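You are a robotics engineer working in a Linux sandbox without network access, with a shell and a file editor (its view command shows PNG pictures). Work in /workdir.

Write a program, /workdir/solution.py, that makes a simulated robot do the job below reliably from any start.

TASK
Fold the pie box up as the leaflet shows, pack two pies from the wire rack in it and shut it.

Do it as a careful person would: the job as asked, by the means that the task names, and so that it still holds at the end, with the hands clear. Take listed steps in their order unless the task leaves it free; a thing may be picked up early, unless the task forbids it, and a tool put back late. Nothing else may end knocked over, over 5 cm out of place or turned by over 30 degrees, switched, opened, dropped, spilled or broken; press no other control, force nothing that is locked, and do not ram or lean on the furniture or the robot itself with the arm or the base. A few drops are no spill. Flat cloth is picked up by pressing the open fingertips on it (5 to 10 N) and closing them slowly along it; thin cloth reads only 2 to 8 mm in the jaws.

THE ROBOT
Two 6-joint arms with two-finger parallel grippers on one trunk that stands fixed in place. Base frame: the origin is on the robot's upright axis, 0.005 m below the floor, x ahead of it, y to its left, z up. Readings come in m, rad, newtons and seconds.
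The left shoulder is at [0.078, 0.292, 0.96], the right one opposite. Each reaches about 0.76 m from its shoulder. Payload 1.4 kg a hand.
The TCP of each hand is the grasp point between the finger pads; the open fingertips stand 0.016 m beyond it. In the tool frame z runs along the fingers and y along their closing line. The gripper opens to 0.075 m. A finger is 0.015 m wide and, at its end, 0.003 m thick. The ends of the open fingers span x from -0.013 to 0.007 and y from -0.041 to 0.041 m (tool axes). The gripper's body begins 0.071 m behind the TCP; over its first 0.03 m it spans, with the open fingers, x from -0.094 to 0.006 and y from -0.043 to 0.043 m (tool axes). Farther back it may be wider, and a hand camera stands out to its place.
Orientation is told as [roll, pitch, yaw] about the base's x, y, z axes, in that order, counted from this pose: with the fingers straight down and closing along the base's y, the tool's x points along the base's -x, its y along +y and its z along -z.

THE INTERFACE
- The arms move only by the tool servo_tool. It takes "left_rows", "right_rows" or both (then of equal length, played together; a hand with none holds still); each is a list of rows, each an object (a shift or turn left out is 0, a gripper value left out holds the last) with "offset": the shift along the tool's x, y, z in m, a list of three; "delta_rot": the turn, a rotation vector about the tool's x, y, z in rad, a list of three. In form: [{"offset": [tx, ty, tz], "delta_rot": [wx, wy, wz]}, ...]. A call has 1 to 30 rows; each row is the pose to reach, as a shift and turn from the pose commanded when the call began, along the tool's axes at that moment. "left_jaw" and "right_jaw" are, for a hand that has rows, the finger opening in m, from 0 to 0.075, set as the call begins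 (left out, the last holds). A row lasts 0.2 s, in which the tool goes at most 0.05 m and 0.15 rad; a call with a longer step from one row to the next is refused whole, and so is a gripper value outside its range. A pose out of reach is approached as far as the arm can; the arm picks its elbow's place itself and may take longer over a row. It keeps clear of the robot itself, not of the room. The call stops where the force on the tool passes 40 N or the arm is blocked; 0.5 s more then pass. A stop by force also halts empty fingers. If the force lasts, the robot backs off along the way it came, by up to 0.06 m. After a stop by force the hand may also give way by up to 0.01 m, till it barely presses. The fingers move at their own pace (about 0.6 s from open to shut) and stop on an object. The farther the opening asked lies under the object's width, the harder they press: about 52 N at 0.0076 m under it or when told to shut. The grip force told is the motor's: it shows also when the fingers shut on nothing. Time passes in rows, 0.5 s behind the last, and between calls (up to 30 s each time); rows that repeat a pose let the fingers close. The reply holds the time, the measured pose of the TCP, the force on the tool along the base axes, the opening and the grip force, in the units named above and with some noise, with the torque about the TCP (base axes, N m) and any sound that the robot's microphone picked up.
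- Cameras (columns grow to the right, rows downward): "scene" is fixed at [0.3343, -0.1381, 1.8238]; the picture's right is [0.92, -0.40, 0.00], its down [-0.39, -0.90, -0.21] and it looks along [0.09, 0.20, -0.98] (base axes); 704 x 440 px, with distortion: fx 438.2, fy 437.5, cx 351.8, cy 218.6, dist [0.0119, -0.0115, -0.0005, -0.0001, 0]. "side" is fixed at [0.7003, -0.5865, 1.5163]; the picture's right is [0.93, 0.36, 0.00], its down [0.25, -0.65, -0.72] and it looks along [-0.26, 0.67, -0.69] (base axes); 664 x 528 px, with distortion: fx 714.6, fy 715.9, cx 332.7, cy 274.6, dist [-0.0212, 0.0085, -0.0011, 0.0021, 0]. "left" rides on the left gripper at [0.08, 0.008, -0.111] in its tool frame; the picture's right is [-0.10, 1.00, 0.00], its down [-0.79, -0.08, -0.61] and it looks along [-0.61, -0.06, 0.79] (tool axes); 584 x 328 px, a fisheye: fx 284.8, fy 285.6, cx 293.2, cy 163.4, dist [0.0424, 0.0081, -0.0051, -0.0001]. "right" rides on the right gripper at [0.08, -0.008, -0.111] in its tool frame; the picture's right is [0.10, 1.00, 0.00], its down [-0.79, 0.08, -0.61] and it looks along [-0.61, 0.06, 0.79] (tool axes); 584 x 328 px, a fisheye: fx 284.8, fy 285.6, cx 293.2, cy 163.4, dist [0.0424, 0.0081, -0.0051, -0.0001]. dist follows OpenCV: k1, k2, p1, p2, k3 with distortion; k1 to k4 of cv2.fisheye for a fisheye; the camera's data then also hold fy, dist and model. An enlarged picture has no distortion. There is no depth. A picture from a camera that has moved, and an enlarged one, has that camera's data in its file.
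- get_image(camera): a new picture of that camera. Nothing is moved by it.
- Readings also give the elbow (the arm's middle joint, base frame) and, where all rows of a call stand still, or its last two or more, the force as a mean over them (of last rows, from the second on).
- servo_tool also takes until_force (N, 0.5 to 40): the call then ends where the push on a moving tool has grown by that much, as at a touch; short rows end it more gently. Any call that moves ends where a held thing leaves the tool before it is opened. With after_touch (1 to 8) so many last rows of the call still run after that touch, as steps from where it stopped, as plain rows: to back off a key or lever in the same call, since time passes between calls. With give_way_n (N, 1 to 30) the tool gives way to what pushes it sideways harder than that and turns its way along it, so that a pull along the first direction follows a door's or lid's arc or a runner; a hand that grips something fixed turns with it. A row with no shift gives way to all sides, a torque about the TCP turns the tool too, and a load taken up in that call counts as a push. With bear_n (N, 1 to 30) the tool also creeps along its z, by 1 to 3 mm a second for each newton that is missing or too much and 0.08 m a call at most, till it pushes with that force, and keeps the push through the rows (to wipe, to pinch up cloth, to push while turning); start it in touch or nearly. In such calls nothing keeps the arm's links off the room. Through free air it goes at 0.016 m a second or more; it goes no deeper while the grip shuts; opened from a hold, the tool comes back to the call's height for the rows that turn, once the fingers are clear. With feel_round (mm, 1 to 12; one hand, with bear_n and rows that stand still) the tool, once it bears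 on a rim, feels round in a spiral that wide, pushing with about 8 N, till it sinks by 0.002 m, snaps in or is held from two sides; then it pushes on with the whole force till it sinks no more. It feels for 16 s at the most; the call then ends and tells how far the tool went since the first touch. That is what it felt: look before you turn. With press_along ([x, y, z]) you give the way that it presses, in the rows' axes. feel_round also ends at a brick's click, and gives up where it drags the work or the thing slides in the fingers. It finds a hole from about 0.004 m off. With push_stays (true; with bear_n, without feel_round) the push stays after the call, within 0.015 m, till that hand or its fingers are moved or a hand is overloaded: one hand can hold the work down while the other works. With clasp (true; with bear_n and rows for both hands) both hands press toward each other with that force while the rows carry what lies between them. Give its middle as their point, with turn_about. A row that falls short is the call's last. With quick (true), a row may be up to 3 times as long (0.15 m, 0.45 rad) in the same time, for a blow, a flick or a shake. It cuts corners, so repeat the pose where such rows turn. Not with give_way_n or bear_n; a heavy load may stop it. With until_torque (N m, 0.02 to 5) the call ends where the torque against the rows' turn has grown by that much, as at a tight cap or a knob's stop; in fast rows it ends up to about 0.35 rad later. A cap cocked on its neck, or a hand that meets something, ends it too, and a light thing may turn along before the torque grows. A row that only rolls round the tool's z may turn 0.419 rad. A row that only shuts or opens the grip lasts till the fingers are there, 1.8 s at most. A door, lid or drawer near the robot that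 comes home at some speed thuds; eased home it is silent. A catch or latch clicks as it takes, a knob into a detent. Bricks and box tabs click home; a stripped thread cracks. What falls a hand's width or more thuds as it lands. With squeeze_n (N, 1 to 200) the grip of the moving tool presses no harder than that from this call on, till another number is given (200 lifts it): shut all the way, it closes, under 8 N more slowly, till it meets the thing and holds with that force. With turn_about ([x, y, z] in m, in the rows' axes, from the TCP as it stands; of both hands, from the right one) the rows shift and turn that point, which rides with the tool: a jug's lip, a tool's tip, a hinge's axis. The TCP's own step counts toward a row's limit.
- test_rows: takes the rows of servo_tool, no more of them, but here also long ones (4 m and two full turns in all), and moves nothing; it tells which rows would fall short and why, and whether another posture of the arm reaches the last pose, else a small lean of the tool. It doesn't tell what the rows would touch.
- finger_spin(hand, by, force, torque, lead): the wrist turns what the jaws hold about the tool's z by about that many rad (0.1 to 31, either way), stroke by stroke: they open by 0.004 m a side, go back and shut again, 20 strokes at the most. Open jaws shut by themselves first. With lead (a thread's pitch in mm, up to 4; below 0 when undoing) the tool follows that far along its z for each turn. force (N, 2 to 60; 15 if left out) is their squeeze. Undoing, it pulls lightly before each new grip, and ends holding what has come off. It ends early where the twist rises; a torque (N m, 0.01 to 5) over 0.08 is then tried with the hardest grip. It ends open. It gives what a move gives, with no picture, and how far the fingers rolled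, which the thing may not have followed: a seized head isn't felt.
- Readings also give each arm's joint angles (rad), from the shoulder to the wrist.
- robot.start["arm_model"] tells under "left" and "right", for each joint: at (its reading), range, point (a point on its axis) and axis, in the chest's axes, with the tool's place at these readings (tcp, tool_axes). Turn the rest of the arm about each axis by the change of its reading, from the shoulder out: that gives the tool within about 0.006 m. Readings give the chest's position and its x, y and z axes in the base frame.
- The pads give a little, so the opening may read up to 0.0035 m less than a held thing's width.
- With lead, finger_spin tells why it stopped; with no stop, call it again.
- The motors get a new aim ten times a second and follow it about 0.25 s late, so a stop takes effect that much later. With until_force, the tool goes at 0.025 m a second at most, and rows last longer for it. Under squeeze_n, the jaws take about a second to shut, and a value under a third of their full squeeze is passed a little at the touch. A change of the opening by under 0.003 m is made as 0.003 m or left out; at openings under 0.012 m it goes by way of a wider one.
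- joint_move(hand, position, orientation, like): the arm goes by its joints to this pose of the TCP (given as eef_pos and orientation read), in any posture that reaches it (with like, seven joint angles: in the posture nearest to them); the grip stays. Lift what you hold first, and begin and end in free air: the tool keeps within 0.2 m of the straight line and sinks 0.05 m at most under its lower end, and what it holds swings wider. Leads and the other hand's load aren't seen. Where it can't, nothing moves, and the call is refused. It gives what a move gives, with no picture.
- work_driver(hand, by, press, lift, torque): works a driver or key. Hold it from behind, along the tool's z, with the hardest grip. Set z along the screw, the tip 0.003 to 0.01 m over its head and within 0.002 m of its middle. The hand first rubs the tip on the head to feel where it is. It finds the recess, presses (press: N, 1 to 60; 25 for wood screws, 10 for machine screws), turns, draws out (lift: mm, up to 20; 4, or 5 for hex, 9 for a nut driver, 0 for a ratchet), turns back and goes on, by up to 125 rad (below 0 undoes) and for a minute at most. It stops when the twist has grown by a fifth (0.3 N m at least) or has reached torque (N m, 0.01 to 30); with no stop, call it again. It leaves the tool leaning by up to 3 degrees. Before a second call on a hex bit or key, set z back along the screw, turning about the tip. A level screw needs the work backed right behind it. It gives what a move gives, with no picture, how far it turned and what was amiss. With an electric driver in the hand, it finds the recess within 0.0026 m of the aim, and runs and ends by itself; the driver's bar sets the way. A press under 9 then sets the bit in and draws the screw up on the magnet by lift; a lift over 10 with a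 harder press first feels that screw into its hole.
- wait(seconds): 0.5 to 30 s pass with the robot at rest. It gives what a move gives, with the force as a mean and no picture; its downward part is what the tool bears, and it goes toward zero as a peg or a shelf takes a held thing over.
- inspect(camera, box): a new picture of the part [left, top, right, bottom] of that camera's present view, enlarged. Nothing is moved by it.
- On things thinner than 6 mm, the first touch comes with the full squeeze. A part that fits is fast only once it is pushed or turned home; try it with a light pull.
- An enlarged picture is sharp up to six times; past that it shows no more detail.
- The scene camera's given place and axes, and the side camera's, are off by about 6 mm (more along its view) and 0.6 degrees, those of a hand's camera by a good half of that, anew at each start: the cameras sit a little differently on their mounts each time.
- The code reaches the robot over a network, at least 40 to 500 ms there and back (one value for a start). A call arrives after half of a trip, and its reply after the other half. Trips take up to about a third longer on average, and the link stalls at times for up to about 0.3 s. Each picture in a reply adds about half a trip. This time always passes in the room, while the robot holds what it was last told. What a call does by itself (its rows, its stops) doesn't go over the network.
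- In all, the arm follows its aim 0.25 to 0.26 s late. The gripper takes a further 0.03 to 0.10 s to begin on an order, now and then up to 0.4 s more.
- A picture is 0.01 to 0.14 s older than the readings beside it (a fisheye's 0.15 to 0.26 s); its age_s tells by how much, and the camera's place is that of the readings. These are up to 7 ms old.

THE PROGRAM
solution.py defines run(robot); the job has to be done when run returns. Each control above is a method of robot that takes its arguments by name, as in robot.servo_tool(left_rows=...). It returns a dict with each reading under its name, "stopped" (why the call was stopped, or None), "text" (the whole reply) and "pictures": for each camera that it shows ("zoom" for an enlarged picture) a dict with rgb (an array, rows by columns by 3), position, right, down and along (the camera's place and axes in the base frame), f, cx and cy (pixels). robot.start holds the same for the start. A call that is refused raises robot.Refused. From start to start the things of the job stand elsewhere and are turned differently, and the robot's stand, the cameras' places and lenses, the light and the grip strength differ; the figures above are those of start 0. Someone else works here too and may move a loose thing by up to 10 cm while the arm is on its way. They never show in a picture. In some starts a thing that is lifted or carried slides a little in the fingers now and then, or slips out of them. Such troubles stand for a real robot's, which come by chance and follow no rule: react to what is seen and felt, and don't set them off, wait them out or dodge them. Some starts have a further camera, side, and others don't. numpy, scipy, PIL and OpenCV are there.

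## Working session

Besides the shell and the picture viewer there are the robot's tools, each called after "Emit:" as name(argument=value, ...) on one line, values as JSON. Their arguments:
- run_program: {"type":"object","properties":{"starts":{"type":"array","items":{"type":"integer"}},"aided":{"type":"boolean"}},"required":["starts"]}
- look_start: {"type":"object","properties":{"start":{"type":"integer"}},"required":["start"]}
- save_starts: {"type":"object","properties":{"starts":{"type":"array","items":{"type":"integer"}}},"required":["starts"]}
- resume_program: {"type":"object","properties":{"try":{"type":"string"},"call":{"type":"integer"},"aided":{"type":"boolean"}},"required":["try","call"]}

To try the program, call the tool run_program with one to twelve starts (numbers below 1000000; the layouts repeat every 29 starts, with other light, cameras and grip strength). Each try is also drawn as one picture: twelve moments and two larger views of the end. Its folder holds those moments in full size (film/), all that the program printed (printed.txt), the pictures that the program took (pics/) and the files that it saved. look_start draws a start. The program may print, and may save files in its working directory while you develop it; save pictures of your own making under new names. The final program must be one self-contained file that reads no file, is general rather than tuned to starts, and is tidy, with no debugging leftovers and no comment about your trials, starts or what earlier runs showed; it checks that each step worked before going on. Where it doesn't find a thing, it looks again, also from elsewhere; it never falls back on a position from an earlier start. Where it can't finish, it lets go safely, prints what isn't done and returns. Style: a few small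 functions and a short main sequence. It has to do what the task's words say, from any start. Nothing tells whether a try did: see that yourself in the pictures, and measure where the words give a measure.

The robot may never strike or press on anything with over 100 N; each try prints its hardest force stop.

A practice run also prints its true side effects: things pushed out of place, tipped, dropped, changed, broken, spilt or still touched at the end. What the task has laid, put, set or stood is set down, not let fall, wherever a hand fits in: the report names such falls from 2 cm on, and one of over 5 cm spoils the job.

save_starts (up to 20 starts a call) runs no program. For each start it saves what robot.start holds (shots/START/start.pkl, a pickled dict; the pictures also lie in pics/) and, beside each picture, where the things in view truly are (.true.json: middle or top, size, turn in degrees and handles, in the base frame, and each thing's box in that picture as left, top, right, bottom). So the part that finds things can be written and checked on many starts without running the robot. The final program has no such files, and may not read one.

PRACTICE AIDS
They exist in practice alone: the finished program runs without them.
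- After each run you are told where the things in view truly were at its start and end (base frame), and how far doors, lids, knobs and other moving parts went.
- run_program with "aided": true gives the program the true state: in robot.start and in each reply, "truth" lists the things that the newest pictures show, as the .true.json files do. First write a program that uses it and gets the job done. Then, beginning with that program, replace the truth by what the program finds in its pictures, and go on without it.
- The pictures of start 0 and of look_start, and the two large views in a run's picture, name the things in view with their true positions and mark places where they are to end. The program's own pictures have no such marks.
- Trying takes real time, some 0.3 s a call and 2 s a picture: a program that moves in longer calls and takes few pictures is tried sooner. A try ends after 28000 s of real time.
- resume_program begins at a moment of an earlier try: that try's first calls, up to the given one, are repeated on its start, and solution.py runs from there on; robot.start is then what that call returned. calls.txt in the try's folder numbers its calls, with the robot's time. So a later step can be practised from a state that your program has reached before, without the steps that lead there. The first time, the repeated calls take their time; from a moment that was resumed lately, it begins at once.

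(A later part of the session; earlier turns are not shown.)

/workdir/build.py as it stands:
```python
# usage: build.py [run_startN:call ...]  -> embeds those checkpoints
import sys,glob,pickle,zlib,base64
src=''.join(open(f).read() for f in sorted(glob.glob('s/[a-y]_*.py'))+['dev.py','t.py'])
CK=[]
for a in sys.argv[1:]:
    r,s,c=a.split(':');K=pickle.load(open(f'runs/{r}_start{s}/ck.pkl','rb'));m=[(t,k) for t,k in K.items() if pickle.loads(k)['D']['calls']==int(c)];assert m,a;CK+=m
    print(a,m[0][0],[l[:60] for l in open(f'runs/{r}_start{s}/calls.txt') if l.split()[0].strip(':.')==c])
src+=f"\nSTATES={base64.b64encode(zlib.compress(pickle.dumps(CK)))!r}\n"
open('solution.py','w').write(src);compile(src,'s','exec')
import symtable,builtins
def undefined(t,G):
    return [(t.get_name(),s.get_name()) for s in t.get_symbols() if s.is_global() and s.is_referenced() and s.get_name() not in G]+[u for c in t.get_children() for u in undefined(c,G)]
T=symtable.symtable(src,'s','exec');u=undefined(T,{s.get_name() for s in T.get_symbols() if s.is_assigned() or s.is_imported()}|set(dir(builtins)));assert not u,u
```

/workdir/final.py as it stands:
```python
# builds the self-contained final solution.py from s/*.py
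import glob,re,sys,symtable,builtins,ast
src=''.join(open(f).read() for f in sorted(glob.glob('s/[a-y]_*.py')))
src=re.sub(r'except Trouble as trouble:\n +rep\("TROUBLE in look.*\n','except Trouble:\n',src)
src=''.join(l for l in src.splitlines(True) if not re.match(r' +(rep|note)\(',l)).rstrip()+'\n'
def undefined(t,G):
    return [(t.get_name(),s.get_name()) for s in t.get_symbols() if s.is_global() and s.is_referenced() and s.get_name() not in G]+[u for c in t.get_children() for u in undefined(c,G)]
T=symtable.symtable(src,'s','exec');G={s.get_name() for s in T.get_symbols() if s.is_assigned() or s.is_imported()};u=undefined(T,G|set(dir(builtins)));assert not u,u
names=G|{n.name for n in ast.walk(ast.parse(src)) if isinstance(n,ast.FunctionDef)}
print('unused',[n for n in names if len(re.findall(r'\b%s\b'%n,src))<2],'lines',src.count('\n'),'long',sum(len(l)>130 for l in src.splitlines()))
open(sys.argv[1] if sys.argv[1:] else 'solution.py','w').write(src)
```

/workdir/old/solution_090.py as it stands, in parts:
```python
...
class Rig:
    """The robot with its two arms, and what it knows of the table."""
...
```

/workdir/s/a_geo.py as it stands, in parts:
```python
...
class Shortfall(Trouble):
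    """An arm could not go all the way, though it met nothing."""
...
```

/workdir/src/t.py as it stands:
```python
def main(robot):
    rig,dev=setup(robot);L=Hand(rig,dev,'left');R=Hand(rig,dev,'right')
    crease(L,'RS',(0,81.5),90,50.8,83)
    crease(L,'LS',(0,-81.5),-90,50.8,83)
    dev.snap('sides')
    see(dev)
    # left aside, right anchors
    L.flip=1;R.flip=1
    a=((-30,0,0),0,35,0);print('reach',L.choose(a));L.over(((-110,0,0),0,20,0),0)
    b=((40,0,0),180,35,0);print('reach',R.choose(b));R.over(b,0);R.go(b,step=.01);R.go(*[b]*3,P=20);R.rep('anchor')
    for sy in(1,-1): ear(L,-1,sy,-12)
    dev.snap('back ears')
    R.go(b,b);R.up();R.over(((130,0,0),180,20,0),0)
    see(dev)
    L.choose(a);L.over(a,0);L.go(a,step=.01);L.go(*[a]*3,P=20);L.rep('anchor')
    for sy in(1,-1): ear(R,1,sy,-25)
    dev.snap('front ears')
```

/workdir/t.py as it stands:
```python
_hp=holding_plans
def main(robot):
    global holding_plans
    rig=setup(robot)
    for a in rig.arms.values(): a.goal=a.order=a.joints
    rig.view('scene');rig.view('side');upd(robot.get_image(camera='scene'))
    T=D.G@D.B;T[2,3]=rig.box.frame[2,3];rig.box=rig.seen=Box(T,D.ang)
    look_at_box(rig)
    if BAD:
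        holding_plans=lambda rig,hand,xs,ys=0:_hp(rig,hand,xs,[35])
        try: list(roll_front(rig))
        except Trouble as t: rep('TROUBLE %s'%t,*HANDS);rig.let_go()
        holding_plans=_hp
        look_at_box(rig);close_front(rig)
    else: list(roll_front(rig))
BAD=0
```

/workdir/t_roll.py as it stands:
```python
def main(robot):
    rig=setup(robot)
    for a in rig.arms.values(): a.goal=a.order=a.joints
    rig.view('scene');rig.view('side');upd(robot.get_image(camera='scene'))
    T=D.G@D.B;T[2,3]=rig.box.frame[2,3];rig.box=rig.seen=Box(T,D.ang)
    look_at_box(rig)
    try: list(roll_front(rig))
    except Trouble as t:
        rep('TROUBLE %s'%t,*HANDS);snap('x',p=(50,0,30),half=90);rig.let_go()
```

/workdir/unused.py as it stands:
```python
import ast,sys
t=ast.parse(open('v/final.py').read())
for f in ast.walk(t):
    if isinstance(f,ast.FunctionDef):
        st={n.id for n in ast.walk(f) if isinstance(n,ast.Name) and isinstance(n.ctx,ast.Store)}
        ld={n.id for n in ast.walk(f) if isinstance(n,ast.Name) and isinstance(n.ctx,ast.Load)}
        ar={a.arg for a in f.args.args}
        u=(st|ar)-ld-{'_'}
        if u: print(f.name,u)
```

Emit:
resume_program(try="090_start190", call=623, aided=true)

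```text
start 190: the program ran to its end; ended at 1349 s after 65 calls; force stops 0; side effects: none; picture: runs/096_start190/film.png
truly, at the start (base frame, m): pie box middle [0.488, 0.158, 0.74], turned 37.0 degrees; pie middle [0.744, 0.079, 0.766], turned 80.0 degrees; pie box inside top [0.487, 0.159, 0.742], turned 37.0 degrees; pie middle [0.722, -0.006, 0.766], turned 73.0 degrees; pie box left back ear middle [0.346, 0.169, 0.74], turned to 0.0 degrees (shut 90.0, open 0.0); pie box left lid wing middle [0.299, 0.25, 0.74], turned to 0.0 degrees (shut 90.0, open 0.0); pie box back wall middle [0.431, 0.234, 0.74], turned to -0.0 degrees (shut 90.0, open 0.0); pie box left side middle [0.403, 0.094, 0.74], turned to 0.0 degrees (shut 90.0, open 0.0); pie box lid middle [0.377, 0.305, 0.74], turned to -0.0 degrees (shut 90.0, open 0.0); pie box lid flap middle [0.326, 0.373, 0.74], turned to 0.0 degrees (shut 90.0, open 0.0); pie box left front ear middle [0.46, 0.018, 0.74], turned to -0.0 degrees (shut 90.0, open 0.0); pie box right back ear middle [0.517, 0.298, 0.74], turned to 0.0 degrees (shut 90.0, open 0.0); pie box right lid wing middle [0.452, 0.366, 0.74], turned to 0.0 degrees (shut 90.0, open 0.0); pie box front wall middle [0.545, 0.082, 0.74], turned to -0.0 degrees (shut 90.0, open 0.0); pie box right side middle [0.574, 0.223, 0.74], turned to -0.0 degrees (shut 90.0, open 0.0); pie box wall top middle [0.563, 0.059, 0.74], turned to -0.0 degrees (shut 90.0, open 0.0)
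truly, at the end (base frame, m): pie box middle [0.44, 0.109, 0.74], turned 5.0 degrees; pie middle [0.744, 0.079, 0.766], turned 80.0 degrees; pie box inside top [0.44, 0.111, 0.742], turned 5.0 degrees; pie middle [0.722, -0.006, 0.766], turned 73.0 degrees; teal t-shirt middle [0.035, 0.649, 0.762], its own corners (two of the hem, then the upper outer ends) [[-0.012, 0.571, 0.74], [0.079, 0.582, 0.754], [0.136, 0.63, 0.75], [-0.063, 0.693, 0.74]], the middle of its top edge [0.132, 0.705, 0.753], 24% lying open; pie box lid flap middle [0.417, 0.377, 0.74], turned to 0.0 degrees (shut 90.0, open 0.0); pie box left lid wing middle [0.329, 0.287, 0.74], turned to 0.3 degrees (shut 90.0, open 0.0); pie box lid middle [0.425, 0.292, 0.74], turned to -0.1 degrees (shut 90.0, open 0.0); pie box left back ear middle [0.381, 0.169, 0.766], turned to 91.1 degrees (shut 90.0, open 0.0); pie box right lid wing middle [0.52, 0.304, 0.741], turned to 0.7 degrees (shut 90.0, open 0.0)
truly, parts that move: pie box left back ear turns from 90 (shut) to 0 (open) degrees: 0 at the start, 0 to 91.1 on the way, 91.1 at the end; pie box left lid wing turns from 90 (shut) to 0 (open) degrees: 0 at the start, 0 to 0.3 on the way, 0.3 at the end; pie box back wall turns from 90 (shut) to 0 (open) degrees: -0 at the start, -0 to 0.9 on the way, 0.1 at the end; pie box left side turns from 90 (shut) to 0 (open) degrees: 0 at the start, 0 to 90.2 on the way, 88.8 at the end; pie box lid turns from 90 (shut) to 0 (open) degrees: -0 at the start, -0.2 to -0 on the way, -0.1 at the end; pie box lid flap turns from 90 (shut) to 0 (open) degrees: 0 at the start, 0 to 0 on the way, 0 at the end; pie box left front ear turns from 90 (shut) to 0 (open) degrees: -0 at the start, -0 to 99.2 on the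 way, 89.6 at the end; pie box right back ear turns from 90 (shut) to 0 (open) degrees: 0 at the start, 0 to 92 on the way, 91.9 at the end
```

```bash
cd /workdir && cp old/solution_090.py solution.py; cut -c1-200 $(ls -d runs/* | tail -1)/log.txt | sed 's/\[1 0 0\] -\?0\/0 //' | sed '5,9d'
```

```text
resume c623 [0 0 0] 0/0 |
look 0.53 err(-1 0 0) c634 [0 0 0] 0/0 |LS88 LF90 LB91 RB92 FW20
plan 1.71 [r, 0.12, 20, -1, l, 1.41, -45, 0, 45, -35, 15]
force c642 [1 1 0] -0/0 |RS86 RF91 |e[2 -2 -2] w0 P[0 0 0]
force c648 [1 1 0] -0/0 |FW89 |e[-1 2 5] w44 P[-2 0 -1]
force c649 [1 1 0] -0/0 |WT9 IW7 |e[5 4 1] w44 P[-3 1 -2]
force c651 [1 1 0] -0/0 |LF98 WT19 IW11 RF97 |e[4 6 1] w44 P[-6 1 -4]
force c654 [1 1 0] -0/0 |WT41 |e[-3 5 5] w44 P[-4 -1 -4]
force c657 [1 1 0] -0/0 |WT53 |e[-6 5 7] w48 P[-1 -2 -6]
force c659 [1 1 0] -0/0 |LF92 WT70 |e[-4 1 4] w48 P[1 -2 -7]
force c660 [1 1 0] -0/0 |WT81 |e[-2 1 2] w48 P[2 -2 -6]
force c661 [1 1 0] -0/0 |LF90 WT89 IW8 RS89 RF94 |e[6 -1 -4] w55 P[2 -3 -6]
force c664 [1 1 0] 0/0 |LF91 WT92 |e[6 -3 -6] w60 P[-2 -1 -6]
force c667 [1 1 0] -0/0 | |e[2 -9 -6] w66 P[0 1 -2]
force c668 [1 1 0] -0/0 | |e[1 0 2] w66 P[0 1 -2]
force c669 [1 1 0] -0/0 | |e[0 1 3] w66 P[1 1 -3]
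force c670 [1 1 0] -0/0 |LS90 WT97 IW12 |e[-1 3 5] w66 P[1 2 -4]
force c672 [1 1 0] -0/0 |IW21 |e[-1 4 4] w62 P[1 1 -5]
force c673 [1 1 0] -0/0 |IW36 RF92 |e[-3 4 -2] w57 P[2 0 -4]
force c674 [1 1 0] -0/0 |IW39 |e[-4 4 3] w51 P[2 0 -4]
force c675 [1 1 0] -0/0 |IW48 |e[-2 3 1] w45 P[3 0 -4]
pinch c677 [1 2 1] -0/1 |LF90 WT81 IW86 RF90 |e[-5 0 1] w16 P[1 0 0]
pinch c679 [2 1 0] -0/0 |WT75 IW106 |e[-1 0 1] w9 P[0 0 0]
NOTE c681 ['heard: click, click']
stroked c681 [2 1 0] -0/0 |WT82 IW98 |e[2 -4 -19] w10 P[1 -1 -13]
END [('55 300 26', 0), ('138 271 26', 0)] LS89 LF90 LB91 RB92 FW90 WT82 IW97 BW0 LID-0 FL0 LW0 RW1 RS89 RF90
```

```bash
cd /workdir && sed -i 's/^BAD=0/BAD=1/' t.py && cp t.py t_roll.py && python3 build.py 090:190:623
```

```text
090:190:623 0 ['623 1268.5 s wait\n']
```

Emit:
resume_program(try="090_start190", call=623, aided=true)

```text
start 190: the program ran to its end; ended at 1588 s after 224 calls; force stops 1, the hardest at 40 N; side effects: none; picture: runs/097_start190/film.png
truly, at the start (base frame, m): pie box middle [0.488, 0.158, 0.74], turned 37.0 degrees; pie middle [0.744, 0.079, 0.766], turned 80.0 degrees; pie box inside top [0.487, 0.159, 0.742], turned 37.0 degrees; pie middle [0.722, -0.006, 0.766], turned 73.0 degrees; pie box left back ear middle [0.346, 0.169, 0.74], turned to 0.0 degrees (shut 90.0, open 0.0); pie box left lid wing middle [0.299, 0.25, 0.74], turned to 0.0 degrees (shut 90.0, open 0.0); pie box back wall middle [0.431, 0.234, 0.74], turned to -0.0 degrees (shut 90.0, open 0.0); pie box left side middle [0.403, 0.094, 0.74], turned to 0.0 degrees (shut 90.0, open 0.0); pie box lid middle [0.377, 0.305, 0.74], turned to -0.0 degrees (shut 90.0, open 0.0); pie box lid flap middle [0.326, 0.373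, 0.74], turned to 0.0 degrees (shut 90.0, open 0.0); pie box left front ear middle [0.46, 0.018, 0.74], turned to -0.0 degrees (shut 90.0, open 0.0); pie box right back ear middle [0.517, 0.298, 0.74], turned to 0.0 degrees (shut 90.0, open 0.0); pie box right lid wing middle [0.452, 0.366, 0.74], turned to 0.0 degrees (shut 90.0, open 0.0); pie box front wall middle [0.545, 0.082, 0.74], turned to -0.0 degrees (shut 90.0, open 0.0); pie box right side middle [0.574, 0.223, 0.74], turned to -0.0 degrees (shut 90.0, open 0.0); pie box wall top middle [0.563, 0.059, 0.74], turned to -0.0 degrees (shut 90.0, open 0.0)
truly, at the end (base frame, m): pie box middle [0.448, 0.126, 0.74], turned -3.0 degrees; pie middle [0.744, 0.079, 0.766], turned 80.0 degrees; pie box inside top [0.449, 0.127, 0.742], turned -3.0 degrees; pie middle [0.722, -0.006, 0.766], turned 73.0 degrees; teal t-shirt middle [0.035, 0.649, 0.762], its own corners (two of the hem, then the upper outer ends) [[-0.012, 0.571, 0.74], [0.079, 0.582, 0.754], [0.136, 0.63, 0.75], [-0.063, 0.693, 0.74]], the middle of its top edge [0.132, 0.705, 0.753], 24% lying open; pie box left lid wing middle [0.362, 0.318, 0.74], turned to 0.3 degrees (shut 90.0, open 0.0); pie box lid flap middle [0.462, 0.394, 0.74], turned to 0.0 degrees (shut 90.0, open 0.0); pie box lid middle [0.458, 0.31, 0.74], turned to -0.0 degrees (shut 90.0, open 0.0); pie box left back ear middle [0.398, 0.194, 0.767], turned to 90.8 degrees (shut 90.0, open 0.0)
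truly, parts that move: pie box left back ear turns from 90 (shut) to 0 (open) degrees: 0 at the start, 0 to 91.1 on the way, 90.8 at the end; pie box left lid wing turns from 90 (shut) to 0 (open) degrees: 0 at the start, 0 to 0.3 on the way, 0.3 at the end; pie box back wall turns from 90 (shut) to 0 (open) degrees: -0 at the start, -0 to 1 on the way, 0 at the end; pie box left side turns from 90 (shut) to 0 (open) degrees: 0 at the start, 0 to 89.6 on the way, 88.3 at the end; pie box lid turns from 90 (shut) to 0 (open) degrees: -0 at the start, -0.1 to -0 on the way, -0 at the end; pie box lid flap turns from 90 (shut) to 0 (open) degrees: 0 at the start, 0 to 0 on the way, 0 at the end; pie box left front ear turns from 90 (shut) to 0 (open) degrees: -0 at the start, -0 to 106.4 on the way, 90.1 at the end; pie box right back ear turns from 90 (shut) to 0 (open) degrees: 0 at the start, 0 to 92 on the way, 80.2 at the end
```

```bash
cd /workdir && cp old/solution_090.py solution.py; cut -c1-200 $(ls -d runs/* | tail -1)/log.txt | sed 's/\[. . 0\] -\?0\/0 //' | sed '5,14d' | awk '{k=$1 $NF $(NF-3); if(k!=p)print; p=k}'
```

```text
resume c623 |
look 0.52 err(-1 0 0) c634 |LS88 LF90 LB91 RB92 FW20
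plan 1.61 [r, 0.26, 30, -1, l, 0.74, -32, 35, 0, -18, 15]
force c642 |RB83 RS84 RF91 |e[2 -2 -2] w0 P[0 0 0]
force c661 |LF92 WT64 |e[-4 2 5] w48 P[2 -2 -7]
force c662 |WT67 |e[-3 2 5] w48 P[2 -2 -8]
force c663 | |e[3 1 1] w55 P[1 -1 -9]
force c666 |LF103 IW20 |e[7 2 -1] w60 P[-4 2 -11]
force c667 |WT64 IW27 |e[3 2 1] w66 P[-2 0 -9]
force c668 |WT58 IW42 |e[-2 3 1] w66 P[-1 -1 -7]
force c671 |LF92 FW87 WT54 IW70 RF89 |e[-1 -8 -8] w66 P[2 -1 -2]
force c672 | |e[1 -7 -1] w66 P[3 1 -3]
force c673 |IW76 |e[0 0 2] w62 P[3 1 -3]
force c674 |WT52 IW82 |e[-1 2 4] w58 P[3 1 -4]
force c676 |IW94 |e[-2 2 1] w51 P[3 1 -5]
force c677 |IW97 |e[-3 3 2] w45 P[3 0 -5]
pinch c679 |FW90 WT58 IW121 RS88 |e[-2 3 2] w8 P[0 -1 0]
stroked c681 [0 1 0] -1/0 |WT61 IW119 |e[-1 -5 -15] w9 P[2 -2 -14]
pinch c684 |WT58 IW122 |e[-1 0 -5] w8 P[0 -1 2]
stroked c686 |WT60 IW119 |e[0 -5 -12] w9 P[2 -1 -15]
pinch c689 [1 2 0] -1/0 |WT58 IW122 |e[-1 0 -3] w8 P[0 -1 1]
stroked c691 [1 2 0] -1/0 |WT61 IW119 |e[1 -8 -12] w9 P[2 -1 -21]
pinch c694 [1 2 0] -1/0 |WT58 IW122 |e[-1 1 -1] w8 P[0 0 0]
stroked c696 [1 2 0] -1/0 |WT61 IW119 |e[-1 -7 -11] w9 P[2 -1 -19]
look 0.54 err(-1 0 0 WT36>13 IW72>95 RF88>2) c705 [1 2 0] -1/0 |LF90 FW52 WT36 IW72
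== roll_front () ck706
way -0.1 None
plan 1.38 [r, 0.26, 30, -1, l, 0.32, -45, 0, 0, -18, 0]
force c714 | |e[2 -2 -2] w75 P[-1 0 0]
force c715 | |e[0 2 3] w75 P[-1 1 -1]
force c717 |FW59 |e[3 1 -3] w75 P[0 -1 1]
force c718 |FW77 |e[4 -1 -2] w66 P[-1 0 1]
force c719 |FW83 |e[0 -1 2] w55 P[-1 0 0]
force c720 | |e[0 0 2] w48 P[-2 1 0]
force c721 |FW85 IW74 |e[-1 2 3] w44 P[-1 1 -1]
force c722 |FW88 WT40 IW81 |e[-3 4 5] w41 P[-1 0 -1]
force c723 |WT44 IW91 |e[-3 4 4] w35 P[-1 0 -2]
force c726 |FW83 WT38 IW84 |e[-12 0 1] w51 P[5 -1 2]
force c729 [10 0 0] -1/0 |WT28 IW100 |e[-1 -3 -2] w46 P[8 -2 4]
pinch c731 [13 0 0] -0/0 |FW88 WT-3 IW132 |e[-2 0 -3] w39 P[0 -1 1]
pinch c735 [13 0 1] -0/1 | |e[-2 0 -3] w38 P[0 -1 1]
pinch c739 [13 0 1] -0/1 | |e[-2 -1 -3] w37 P[0 -1 1]
TROUBLE the front wall does not close c749 [13 0 1] -0/1 | |e[4 4 2] w0 P[-1 0 -19] |e[-2 -1 -3] w37 P[0 -1 1]
Broke off a step (roll front): the front wall does not close.
look 0.57 err(-1 0 0 WT8>61 IW82>29 RF89>2) c758 [3 -1 0] 0/0 |RB80 FW52 WT8 IW82 RS86
== roll_front () ck759
way -0.2 None
plan 1.31 [r, 0.26, 30, -1, l, 0.28, -45, 0, 0, -18, 15]
force c767 | |e[2 -1 -2] w75 P[0 0 0]
force c770 |FW60 |e[2 0 -4] w75 P[0 -1 2]
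force c771 |FW76 |e[5 0 -4] w66 P[0 -1 2]
force c772 |FW81 |e[2 -1 2] w55 P[-1 0 1]
force c773 |FW86 WT13 |e[-2 0 4] w48 P[-1 0 0]
force c774 |FW89 WT18 IW89 |e[-3 3 4] w44 P[-1 1 -1]
force c776 |WT23 IW102 |e[-2 3 1] w41 P[0 0 -2]
force c777 |WT26 IW110 |e[-2 4 4] w33 P[-1 0 -2]
force c778 |FW62 WT16 IW82 |e[3 -5 -4] w51 P[-1 0 -1]
force c780 | |e[3 -6 -3] w46 P[-1 2 -1]
pinch c782 |WT14 IW78 |e[5 -5 -5] w43 P[0 0 1]
pinch c792 | |e[5 -5 -5] w42 P[0 0 1]
TROUBLE the front wall does not close c800 | |e[-1 2 1] w0 P[1 0 -20] |e[5 -5 -5] w42 P[0 0 1]
Broke off a step (roll front): the front wall does not close.
look 0.56 err(-1 0 0 WT14>61 IW78>30 RF88>2) c809 |FW52
== roll_front () ck810
way -0.2 None
plan 1.28 [r, 0.26, 30, -1, l, 0.25, -45, 0, 0, -18, 15]
force c818 | |e[1 -2 -1] w75 P[-1 1 0]
force c821 |FW60 |e[3 0 -3] w75 P[0 -1 1]
force c822 |FW77 |e[4 -1 -2] w66 P[0 -1 1]
force c823 |FW81 |e[1 -1 1] w55 P[-1 0 0]
force c824 |FW86 IW81 |e[-1 0 3] w48 P[-1 1 0]
force c825 |WT18 IW89 |e[-2 3 5] w44 P[-1 0 -1]
force c826 |FW89 WT21 IW98 |e[-3 4 5] w41 P[-1 0 -2]
force c827 |WT26 IW111 |e[-2 4 2] w35 P[-1 0 -1]
force c828 |FW62 WT16 IW82 |e[1 -4 -3] w51 P[-1 0 -1]
NOTE c829 ['stopped in row 1 (right hand): the held thing left the tool; the commanded pose is now the measured one']
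force c830 [-5 0 0] 0/0 |FW59 IW78 |e[1 -3 -3] w45 P[-1 0 0]
NOTE c831 ['stopped in row 1 (left hand): the force on the tool passed its limit at 40 N (the readings are from after the stop); the commanded pose is now the measured one']
TROUBLE stopped in row 1 (left hand): the force on the tool passed its limit at 40 N (the readings are from after the stop); the commanded pose is now the measured one c831 [-15 10 1] -8/1 |FW48 WT10 
Broke off a step (roll front): stopped in row 1 (left hand): the force on the tool passed its limit at 40 N (the readings are from after the stop); the commanded pose is now the measured one.
look 0.52 err(-1 0 0 WT10>50 IW68>27 RF88>3) c843 [-16 10 0] -9/0 |
EXC Trouble(Trouble('stopped in row 1 (left hand): the force on the tool passed its limit at 40 N (the readings are from after the stop); the commanded pose is now the measured one')) [('run', 1940), 
END [('31 298 26', 0), ('117 280 26', 0)] LS88 LF90 LB91 RB80 FW47 WT10 IW68 BW0 LID-0 FL0 LW0 RW1 RS86 RF88
```

```bash
cd /workdir && python3 final.py && python3 final.py v/final.py && python3 unused.py; rm -rf old/s_098; cp -r s old/s_098; cp solution.py old/solution_098.py; diff old/solution_090.py solution.py | grep -c '^[<>]'; awk 'length>130' solution.py; wc solution.py; python3 replay.py 090 190 623 | head -8
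```

```text
unused ['run'] lines 1819 long 0
unused ['run'] lines 1819 long 0
dislike {'flip'}
37
 1819 11678 90657 solution.py
spot 0.46
calibrated 0.97 [-1.45 -7.43  6.5 ]
brink [359.  16.  47.] leaflet [442.  85.   7.]
rack 0.69
pie 1.00
pie 1.00
look
[ 3.78  3.12  1.17 -0.34]
```

Emit:
run_program(starts=[182,186,188,191,200,203,205,208,210,216,218,219])

```text
start 182: the program ran to its end; ended at 2640 s after 1226 calls; force stops 0; side effects: pie was let fall 3 cm into its place; picture: runs/098_start182/film.png
truly, at the start (base frame, m): pie box middle [0.444, -0.099, 0.734], turned -5.0 degrees; pie middle [0.534, -0.4, 0.76], turned -84.0 degrees; pie box inside top [0.444, -0.097, 0.735], turned -5.0 degrees; pie middle [0.548, -0.487, 0.761], turned -77.0 degrees; pie box left back ear middle [0.346, 0.005, 0.734], turned to 0.0 degrees (shut 90.0, open 0.0); pie box left side middle [0.337, -0.089, 0.734], turned to 0.0 degrees (shut 90.0, open 0.0); pie box left lid wing middle [0.365, 0.097, 0.734], turned to 0.0 degrees (shut 90.0, open 0.0); pie box back wall middle [0.452, -0.004, 0.734], turned to -0.0 degrees (shut 90.0, open 0.0); pie box left front ear middle [0.328, -0.184, 0.734], turned to -0.0 degrees (shut 90.0, open 0.0); pie box lid middle [0.46, 0.085, 0.734], turned to 0.0 degrees (shut 90.0, open 0.0); pie box front wall middle [0.435, -0.193, 0.734], turned to -0.0 degrees (shut 90.0, open 0.0); pie box lid flap middle [0.468, 0.169, 0.734], turned to 0.0 degrees (shut 90.0, open 0.0); pie box wall top middle [0.432, -0.222, 0.734], turned to -0.0 degrees (shut 90.0, open 0.0); pie box inner wall middle [0.43, -0.25, 0.734], turned to -0.0 degrees (shut 90.0, open 0.0); pie box right back ear middle [0.559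, -0.015, 0.734], turned to 0.0 degrees (shut 90.0, open 0.0); pie box right lid wing middle [0.556, 0.079, 0.734], turned to 0.0 degrees (shut 90.0, open 0.0)
truly, at the end (base frame, m): pie box middle [0.38, 0.027, 0.734], turned 15.0 degrees; pie middle [0.346, 0.018, 0.749], turned 6.0 degrees; pie box inside top [0.38, 0.029, 0.735], turned 15.0 degrees; pie middle [0.411, 0.035, 0.749], turned 14.0 degrees; teal t-shirt middle [0.357, 0.513, 0.752], its own corners (two of the hem, then the upper outer ends) [[0.266, 0.464, 0.734], [0.345, 0.436, 0.738], [0.431, 0.431, 0.743], [0.308, 0.606, 0.733]], the middle of its top edge [0.468, 0.495, 0.747], 24% lying open; wire rack middle [0.541, -0.443, 0.74], turned -171.0 degrees; napkin middle [0.521, -0.694, 0.754], its own corners [[0.473, -0.727, 0.735], [0.55, -0.78, 0.738], [0.589, -0.736, 0.736], [0.495, -0.569, 0.735]], 28% lying open
truly, parts that move: pie box left back ear turns from 90 (shut) to 0 (open) degrees: 0 at the start, -44.5 to 160.3 on the way, 89.5 at the end; pie box left side turns from 90 (shut) to 0 (open) degrees: 0 at the start, 0 to 150.7 on the way, 89.8 at the end; pie box left lid wing turns from 90 (shut) to 0 (open) degrees: 0 at the start, 0 to 151.9 on the way, 89.5 at the end; pie box back wall turns from 90 (shut) to 0 (open) degrees: -0 at the start, -2 to 90.5 on the way, 87.7 at the end; pie box left front ear turns from 90 (shut) to 0 (open) degrees: -0 at the start, -44.5 to 159.2 on the way, 89.6 at the end; pie box lid turns from 90 (shut) to 0 (open) degrees: 0 at the start, -4.6 to 95.3 on the way, 95.2 at the end; pie box front wall turns from 90 (shut) to 0 (open) degrees: -0 at the start, -2.2 to 90.6 on the way, 89.4 at the end; pie box lid flap turns from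 90 (shut) to 0 (open) degrees: 0 at the start, -11.7 to 111.9 on the way, 84.4 at the end
Done: finding the things.
Done: folding up the sides.
Done: folding in the ears.
Done: closing the front wall.
Done: folding the back wall, wings and flap.
Broke off a step (pack pie): the pie has been moved.
Broke off a step (pack pie): the pie has been moved.
Broke off a step (pack pie): the pie has been moved.
Broke off a step (pack pie): stopped in row 5 (right hand): the held thing left the tool; the commanded pose is now the measured one.
Done: packing the pies.
Done: shutting the lid.
Done: putting the rack back if it was pulled.

start 186: the program ran to its end; ended at 2517 s after 1163 calls; force stops 1, the hardest at 40 N; side effects: none; picture: runs/098_start186/film.png
truly, at the start (base frame, m): pie box middle [0.376, 0.159, 0.738], turned 4.0 degrees; pie middle [0.391, -0.166, 0.765], turned -136.0 degrees; pie box inside top [0.376, 0.16, 0.739], turned 4.0 degrees; pie middle [0.458, -0.11, 0.765], turned -143.0 degrees; pie box back wall middle [0.37, 0.253, 0.738], turned to -0.0 degrees (shut 90.0, open 0.0); pie box left side middle [0.269, 0.152, 0.738], turned to 0.0 degrees (shut 90.0, open 0.0); pie box front wall middle [0.382, 0.064, 0.738], turned to -0.0 degrees (shut 90.0, open 0.0); pie box left back ear middle [0.263, 0.246, 0.738], turned to 0.0 degrees (shut 90.0, open 0.0); pie box right side middle [0.483, 0.165, 0.738], turned to -0.0 degrees (shut 90.0, open 0.0); pie box wall top middle [0.384, 0.035, 0.738], turned to -0.0 degrees (shut 90.0, open 0.0); pie box left front ear middle [0.275, 0.057, 0.738], turned to -0.0 degrees (shut 90.0, open 0.0); wire rack middle [0.425, -0.138, 0.744], turned 130.0 degrees; pie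 box right back ear middle [0.477, 0.259, 0.738], turned to 0.0 degrees (shut 90.0, open 0.0); pie box right front ear middle [0.489, 0.071, 0.738], turned to -0.0 degrees (shut 90.0, open 0.0); pie box inner wall middle [0.386, 0.007, 0.738], turned to -0.0 degrees (shut 90.0, open 0.0); pie box lid middle [0.364, 0.342, 0.738], turned to -0.0 degrees (shut 90.0, open 0.0)
truly, at the end (base frame, m): pie box middle [0.384, 0.146, 0.738], turned 3.0 degrees; pie middle [0.418, 0.155, 0.753], turned -180.0 degrees; pie box inside top [0.384, 0.148, 0.739], turned 3.0 degrees; pie middle [0.352, 0.155, 0.753], turned 179.0 degrees; napkin middle [0.502, -0.395, 0.758], its own corners [[0.451, -0.422, 0.739], [0.522, -0.484, 0.742], [0.566, -0.444, 0.74], [0.491, -0.267, 0.739]], 28% lying open; pie box left back ear middle [0.327, 0.209, 0.764], turned to 89.5 degrees (shut 90.0, open 0.0); pie box back wall middle [0.38, 0.216, 0.763], turned to 87.6 degrees (shut 90.0, open 0.0); wire rack middle [0.425, -0.138, 0.744], turned 130.0 degrees; pie box right back ear middle [0.434, 0.215, 0.764], turned to 89.4 degrees (shut 90.0, open 0.0); pie box left lid wing middle [0.307, 0.147, 0.768], turned to 90.2 degrees (shut 90.0, open 0.0); pie box left side middle [0.302, 0.142, 0.763], turned to 89.5 degrees (shut 90.0, open 0.0); pie box lid middle [0.384, 0.153, 0.787], turned to 93.6 degrees (shut 90.0, open 0.0)
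truly, parts that move: pie box back wall turns from 90 (shut) to 0 (open) degrees: -0 at the start, -1.1 to 90.5 on the way, 87.6 at the end; pie box left side turns from 90 (shut) to 0 (open) degrees: 0 at the start, -2.1 to 148.8 on the way, 89.5 at the end; pie box front wall turns from 90 (shut) to 0 (open) degrees: -0 at the start, -1.2 to 90.7 on the way, 89.4 at the end; pie box left back ear turns from 90 (shut) to 0 (open) degrees: 0 at the start, -36.9 to 159.2 on the way, 89.5 at the end; pie box right side turns from 90 (shut) to 0 (open) degrees: -0 at the start, -0 to 148.4 on the way, 89.5 at the end; pie box wall top turns from 90 (shut) to 0 (open) degrees: -0 at the start, -0.2 to 98.9 on the way, 90 at the end; pie box left front ear turns from 90 (shut) to 0 (open) degrees: -0 at the start, -37 to 159.8 on the way, 89.6 at the end; pie box right back ear turns from 90 (shut) to 0 (open) degrees: 0 at the start, -28 to 159.6 on the way, 89.4 at the end
Done: finding the things.
Broke off a step (crease): stopped in row 3 (left hand): the force on the tool passed its limit at 40 N (the readings are from after the stop); the commanded pose is now the measured one.
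Done: folding up the sides.
Done: folding in the ears.
Done: closing the front wall.
Done: folding the back wall, wings and flap.
Done: packing the pies.
Broke off a step (shut lid): out of reach.
Broke off a step (shut lid): out of reach.
Done: shutting the lid.
Done: putting the rack back if it was pulled.

start 188: the program ran to its end; ended at 2403 s after 1109 calls; force stops 0; side effects: none; picture: runs/098_start188/film.png
truly, at the start (base frame, m): pie box middle [0.513, 0.131, 0.734], turned 11.0 degrees; pie middle [0.514, -0.116, 0.76], turned 8.0 degrees; pie box inside top [0.513, 0.132, 0.735], turned 11.0 degrees; pie middle [0.426, -0.122, 0.76], turned 1.0 degrees; pie box left lid wing middle [0.385, 0.297, 0.734], turned to 0.0 degrees (shut 90.0, open 0.0); pie box lid flap middle [0.464, 0.395, 0.734], turned to 0.0 degrees (shut 90.0, open 0.0); pie box lid middle [0.48, 0.312, 0.734], turned to -0.0 degrees (shut 90.0, open 0.0); pie box left back ear middle [0.391, 0.204, 0.734], turned to 0.0 degrees (shut 90.0, open 0.0); napkin middle [0.616, -0.364, 0.754], its own corners [[0.571, -0.4, 0.735], [0.653, -0.447, 0.738], [0.688, -0.399, 0.736], [0.58, -0.241, 0.735]], 28% lying open; teal t-shirt middle [0.348, 0.823, 0.756], its own corners (two of the hem, then the upper outer ends) [[0.266, 0.783, 0.734], [0.349, 0.742, 0.747], [0.423, 0.75, 0.743], [0.29, 0.913, 0.733]], the middle of its top edge [0.46, 0.816, 0.746], 24% lying open
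truly, at the end (base frame, m): pie box middle [0.456, 0.086, 0.734], turned 27.0 degrees; pie middle [0.481, 0.108, 0.749], turned 27.0 degrees; pie box inside top [0.455, 0.087, 0.735], turned 27.0 degrees; pie middle [0.423, 0.076, 0.749], turned 27.0 degrees; teal t-shirt middle [0.348, 0.823, 0.756], its own corners (two of the hem, then the upper outer ends) [[0.266, 0.783, 0.734], [0.349, 0.742, 0.747], [0.423, 0.75, 0.743], [0.29, 0.913, 0.733]], the middle of its top edge [0.46, 0.816, 0.746], 24% lying open; napkin middle [0.616, -0.364, 0.754], its own corners [[0.571, -0.4, 0.735], [0.653, -0.447, 0.738], [0.688, -0.399, 0.736], [0.58, -0.241, 0.735]], 28% lying open
truly, parts that move: pie box left lid wing turns from 90 (shut) to 0 (open) degrees: 0 at the start, 0 to 148.9 on the way, 88.3 at the end; pie box lid flap turns from 90 (shut) to 0 (open) degrees: 0 at the start, -11.6 to 101.3 on the way, 85.2 at the end; pie box lid turns from 90 (shut) to 0 (open) degrees: -0 at the start, -4.6 to 94.5 on the way, 94.5 at the end; pie box left back ear turns from 90 (shut) to 0 (open) degrees: 0 at the start, -53.8 to 159.5 on the way, 89.5 at the end; pie box back wall turns from 90 (shut) to 0 (open) degrees: -0 at the start, -2.1 to 90.5 on the way, 87.6 at the end; pie box left side turns from 90 (shut) to 0 (open) degrees: 0 at the start, 0 to 153.3 on the way, 89.6 at the end; pie box right back ear turns from 90 (shut) to 0 (open) degrees: 0 at the start, -24.6 to 159.7 on the way, 89.5 at the end; pie box right lid wing turns from 90 (shut) to 0 (open) degrees: 0 at the start, 0 to 154.4 on the way, 89.4 at the end
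Done: finding the things.
Done: folding up the sides.
Done: folding in the ears.
Done: closing the front wall.
Done: folding the back wall, wings and flap.
Done: packing the pies.
Broke off a step (shut lid): out of reach.
Done: shutting the lid.
Done: putting the rack back if it was pulled.

start 191: the program ran to its end; ended at 2340 s after 1033 calls; force stops 0; side effects: none; picture: runs/098_start191/film.png
truly, at the start (base frame, m): pie box middle [0.397, 0.125, 0.734], turned 18.0 degrees; pie middle [0.574, -0.165, 0.76], turned -180.0 degrees; pie box inside top [0.397, 0.126, 0.735], turned 18.0 degrees; pie middle [0.486, -0.17, 0.76], turned -173.0 degrees; pie box back wall middle [0.369, 0.215, 0.734], turned to -0.0 degrees (shut 90.0, open 0.0); pie box left back ear middle [0.267, 0.182, 0.734], turned to 0.0 degrees (shut 90.0, open 0.0); pie box left side middle [0.295, 0.092, 0.734], turned to 0.0 degrees (shut 90.0, open 0.0); pie box lid middle [0.342, 0.3, 0.734], turned to 0.0 degrees (shut 90.0, open 0.0); pie box right back ear middle [0.471, 0.247, 0.734], turned to 0.0 degrees (shut 90.0, open 0.0); pie box right side middle [0.499, 0.157, 0.734], turned to -0.0 degrees (shut 90.0, open 0.0); pie box front wall middle [0.426, 0.034, 0.734], turned to -0.0 degrees (shut 90.0, open 0.0); pie box left lid wing middle [0.249, 0.274, 0.734], turned to 0.0 degrees (shut 90.0, open 0.0); pie box left front ear middle [0.324, 0.002, 0.734], turned to -0.0 degrees (shut 90.0, open 0.0); pie box wall top middle [0.435, 0.007, 0.734], turned to -0.0 degrees (shut 90.0, open 0.0); pie box right lid wing middle [0.432, 0.332, 0.734], turned to 0.0 degrees (shut 90.0, open 0.0); pie box right front ear middle [0.528, 0.067, 0.734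], turned to -0.0 degrees (shut 90.0, open 0.0)
truly, at the end (base frame, m): pie box middle [0.409, 0.033, 0.734], turned 18.0 degrees; pie middle [0.375, 0.026, 0.749], turned -162.0 degrees; pie box inside top [0.408, 0.035, 0.735], turned 18.0 degrees; pie middle [0.438, 0.046, 0.749], turned -162.0 degrees; napkin middle [0.472, -0.472, 0.754], its own corners [[0.424, -0.504, 0.735], [0.5, -0.559, 0.738], [0.54, -0.515, 0.736], [0.448, -0.347, 0.735]], 28% lying open; teal t-shirt middle [0.323, 0.735, 0.756], its own corners (two of the hem, then the upper outer ends) [[0.238, 0.703, 0.734], [0.315, 0.654, 0.747], [0.39, 0.655, 0.743], [0.274, 0.83, 0.733]], the middle of its top edge [0.433, 0.717, 0.746], 24% lying open; wire rack middle [0.492, -0.168, 0.739], turned 93.0 degrees
truly, parts that move: pie box back wall turns from 90 (shut) to 0 (open) degrees: -0 at the start, -1.9 to 90.5 on the way, 87.7 at the end; pie box left back ear turns from 90 (shut) to 0 (open) degrees: 0 at the start, -23.6 to 159.1 on the way, 89.5 at the end; pie box left side turns from 90 (shut) to 0 (open) degrees: 0 at the start, 0 to 144.7 on the way, 89.8 at the end; pie box lid turns from 90 (shut) to 0 (open) degrees: 0 at the start, -3.3 to 95.3 on the way, 95.2 at the end; pie box right back ear turns from 90 (shut) to 0 (open) degrees: 0 at the start, -27.9 to 160 on the way, 89.5 at the end; pie box right side turns from 90 (shut) to 0 (open) degrees: -0 at the start, -0 to 146.8 on the way, 89.8 at the end; pie box front wall turns from 90 (shut) to 0 (open) degrees: -0 at the start, -2.5 to 90.6 on the way, 89.4 at the end; pie box left lid wing turns from 90 (shut) to 0 (open) degrees: 0 at the start, 0 to 154.1 on the way, 91.2 at the end
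Done: finding the things.
Done: folding up the sides.
Done: folding in the ears.
Done: closing the front wall.
Done: folding the back wall, wings and flap.
Done: packing the pies.
Done: shutting the lid.
Done: putting the rack back if it was pulled.

start 200: the program ran to its end; ended at 3041 s after 1167 calls; force stops 0; side effects: none; picture: runs/098_start200/film.png
truly, at the start (base frame, m): pie box middle [0.339, 0.125, 0.741], turned 23.0 degrees; pie middle [0.609, -0.05, 0.767], turned 25.0 degrees; pie box inside top [0.338, 0.127, 0.742], turned 23.0 degrees; pie middle [0.526, -0.082, 0.767], turned 18.0 degrees; pie box back wall middle [0.302, 0.212, 0.741], turned to -0.0 degrees (shut 90.0, open 0.0); pie box right back ear middle [0.4, 0.254, 0.741], turned to 0.0 degrees (shut 90.0, open 0.0); pie box right side middle [0.438, 0.167, 0.741], turned to -0.0 degrees (shut 90.0, open 0.0); pie box lid middle [0.267, 0.295, 0.741], turned to 0.0 degrees (shut 90.0, open 0.0); pie box right lid wing middle [0.354, 0.335, 0.741], turned to 0.0 degrees (shut 90.0, open 0.0); pie box left back ear middle [0.204, 0.17, 0.741], turned to 0.0 degrees (shut 90.0, open 0.0); pie box left side middle [0.24, 0.083, 0.741], turned to 0.0 degrees (shut 90.0, open 0.0); pie box left lid wing middle [0.177, 0.26, 0.741], turned to 0.0 degrees (shut 90.0, open 0.0); pie box front wall middle [0.376, 0.038, 0.741], turned to -0.0 degrees (shut 90.0, open 0.0); pie box right front ear middle [0.475, 0.08, 0.741], turned to -0.0 degrees (shut 90.0, open 0.0); pie box left front ear middle [0.278, -0.004, 0.741], turned to -0.0 degrees (shut 90.0, open 0.0); pie box lid flap middle [0.233, 0.373, 0.741], turned to 0.0 degrees (shut 90.0, open 0.0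)
truly, at the end (base frame, m): pie box middle [0.441, 0.053, 0.741], turned 13.0 degrees; pie middle [0.405, 0.047, 0.756], turned -166.0 degrees; pie box inside top [0.441, 0.055, 0.742], turned 13.0 degrees; pie middle [0.472, 0.067, 0.756], turned -166.0 degrees; teal t-shirt middle [-0.038, 0.643, 0.763], its own corners (two of the hem, then the upper outer ends) [[-0.088, 0.567, 0.741], [0.003, 0.574, 0.754], [0.063, 0.618, 0.75], [-0.134, 0.692, 0.74]], the middle of its top edge [0.062, 0.694, 0.753], 24% lying open; box leaflet middle [0.526, 0.421, 0.872], turned -39.0 degrees
truly, parts that move: pie box back wall turns from 90 (shut) to 0 (open) degrees: -0 at the start, -21 to 90.5 on the way, 87.7 at the end; pie box right back ear turns from 90 (shut) to 0 (open) degrees: 0 at the start, -27.3 to 159.3 on the way, 89.5 at the end; pie box right side turns from 90 (shut) to 0 (open) degrees: -0 at the start, -0 to 146 on the way, 89.7 at the end; pie box lid turns from 90 (shut) to 0 (open) degrees: 0 at the start, -3.2 to 95.1 on the way, 95.1 at the end; pie box right lid wing turns from 90 (shut) to 0 (open) degrees: 0 at the start, 0 to 154.5 on the way, 89 at the end; pie box left back ear turns from 90 (shut) to 0 (open) degrees: 0 at the start, -43.5 to 159 on the way, 89.5 at the end; pie box left side turns from 90 (shut) to 0 (open) degrees: 0 at the start, 0 to 150.4 on the way, 89.7 at the end; pie box left lid wing turns from 90 (shut) to 0 (open) degrees: 0 at the start, -1.4 to 154.4 on the way, 89.3 at the end
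Done: finding the things.
Done: folding up the sides.
Done: folding in the ears.
Done: closing the front wall.
Done: folding the back wall, wings and flap.
Done: packing the pies.
Done: shutting the lid.
Done: putting the rack back if it was pulled.

start 203: the program ran to its end; ended at 2257 s after 974 calls; force stops 0; side effects: none; picture: runs/098_start203/film.png
truly, at the start (base frame, m): pie box middle [0.496, 0.166, 0.727], turned 67.0 degrees; pie middle [0.55, -0.046, 0.753], turned -78.0 degrees; pie box inside top [0.495, 0.166, 0.729], turned 67.0 degrees; pie middle [0.573, -0.131, 0.753], turned -71.0 degrees; pie box back wall middle [0.409, 0.204, 0.727], turned to -0.0 degrees (shut 90.0, open 0.0); pie box lid middle [0.327, 0.239, 0.727], turned to -0.0 degrees (shut 90.0, open 0.0); pie box left lid wing middle [0.286, 0.152, 0.727], turned to 0.0 degrees (shut 90.0, open 0.0); pie box left back ear middle [0.367, 0.105, 0.727], turned to 0.0 degrees (shut 90.0, open 0.0); pie box lid flap middle [0.249, 0.273, 0.727], turned to 0.0 degrees (shut 90.0, open 0.0); pie box right lid wing middle [0.363, 0.329, 0.727], turned to 0.0 degrees (shut 90.0, open 0.0); pie box right back ear middle [0.452, 0.301, 0.727], turned to 0.0 degrees (shut 90.0, open 0.0); pie box left side middle [0.453, 0.067, 0.727], turned to 0.0 degrees (shut 90.0, open 0.0); pie box right side middle [0.539, 0.264, 0.727], turned to -0.0 degrees (shut 90.0, open 0.0); pie box front wall middle [0.583, 0.128, 0.727], turned to -0.0 degrees (shut 90.0, open 0.0); pie box left front ear middle [0.541, 0.03, 0.727], turned to -0.0 degrees (shut 90.0, open 0.0); pie box wall top middle [0.61, 0.116, 0.727], turned to -0.0 degrees (shut 90.0, open 0.0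)
truly, at the end (base frame, m): pie box middle [0.388, 0.136, 0.727], turned 5.0 degrees; pie middle [0.353, 0.139, 0.742], turned 3.0 degrees; pie box inside top [0.387, 0.137, 0.729], turned 5.0 degrees; pie middle [0.418, 0.144, 0.742], turned 5.0 degrees; teal t-shirt middle [0.061, 0.697, 0.749], its own corners (two of the hem, then the upper outer ends) [[0.005, 0.625, 0.727], [0.097, 0.624, 0.741], [0.16, 0.664, 0.737], [-0.03, 0.753, 0.727]], the middle of its top edge [0.165, 0.739, 0.74], 24% lying open; pie box left back ear middle [0.329, 0.197, 0.753], turned to 89.5 degrees (shut 90.0, open 0.0); pie box back wall middle [0.382, 0.205, 0.753], turned to 87.7 degrees (shut 90.0, open 0.0); pie box right back ear middle [0.435, 0.206, 0.753], turned to 89.5 degrees (shut 90.0, open 0.0); pie box left lid wing middle [0.311, 0.134, 0.756], turned to 90.5 degrees (shut 90.0, open 0.0); pie box left side middle [0.306, 0.129, 0.753], turned to 89.8 degrees (shut 90.0, open 0.0); pie box lid middle [0.387, 0.143, 0.775], turned to 95.1 degrees (shut 90.0, open 0.0)
truly, parts that move: pie box back wall turns from 90 (shut) to 0 (open) degrees: -0 at the start, -2.2 to 90.5 on the way, 87.7 at the end; pie box lid turns from 90 (shut) to 0 (open) degrees: -0 at the start, -5.5 to 95.1 on the way, 95.1 at the end; pie box left lid wing turns from 90 (shut) to 0 (open) degrees: 0 at the start, 0 to 153 on the way, 90.5 at the end; pie box left back ear turns from 90 (shut) to 0 (open) degrees: 0 at the start, -46.6 to 159.5 on the way, 89.5 at the end; pie box lid flap turns from 90 (shut) to 0 (open) degrees: 0 at the start, -13.4 to 106.9 on the way, 84.5 at the end; pie box right lid wing turns from 90 (shut) to 0 (open) degrees: 0 at the start, 0 to 153.9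 on the way, 89.4 at the end; pie box right back ear turns from 90 (shut) to 0 (open) degrees: 0 at the start, -23.3 to 159.9 on the way, 89.5 at the end; pie box left side turns from 90 (shut) to 0 (open) degrees: 0 at the start, 0 to 151.3 on the way, 89.8 at the end
Done: finding the things.
Done: folding up the sides.
Done: folding in the ears.
Done: closing the front wall.
Done: folding the back wall, wings and flap.
Done: packing the pies.
Done: shutting the lid.
Done: putting the rack back if it was pulled.

start 205: the program ran to its end; ended at 2880 s after 1074 calls; force stops 0; side effects: none; picture: runs/098_start205/film.png
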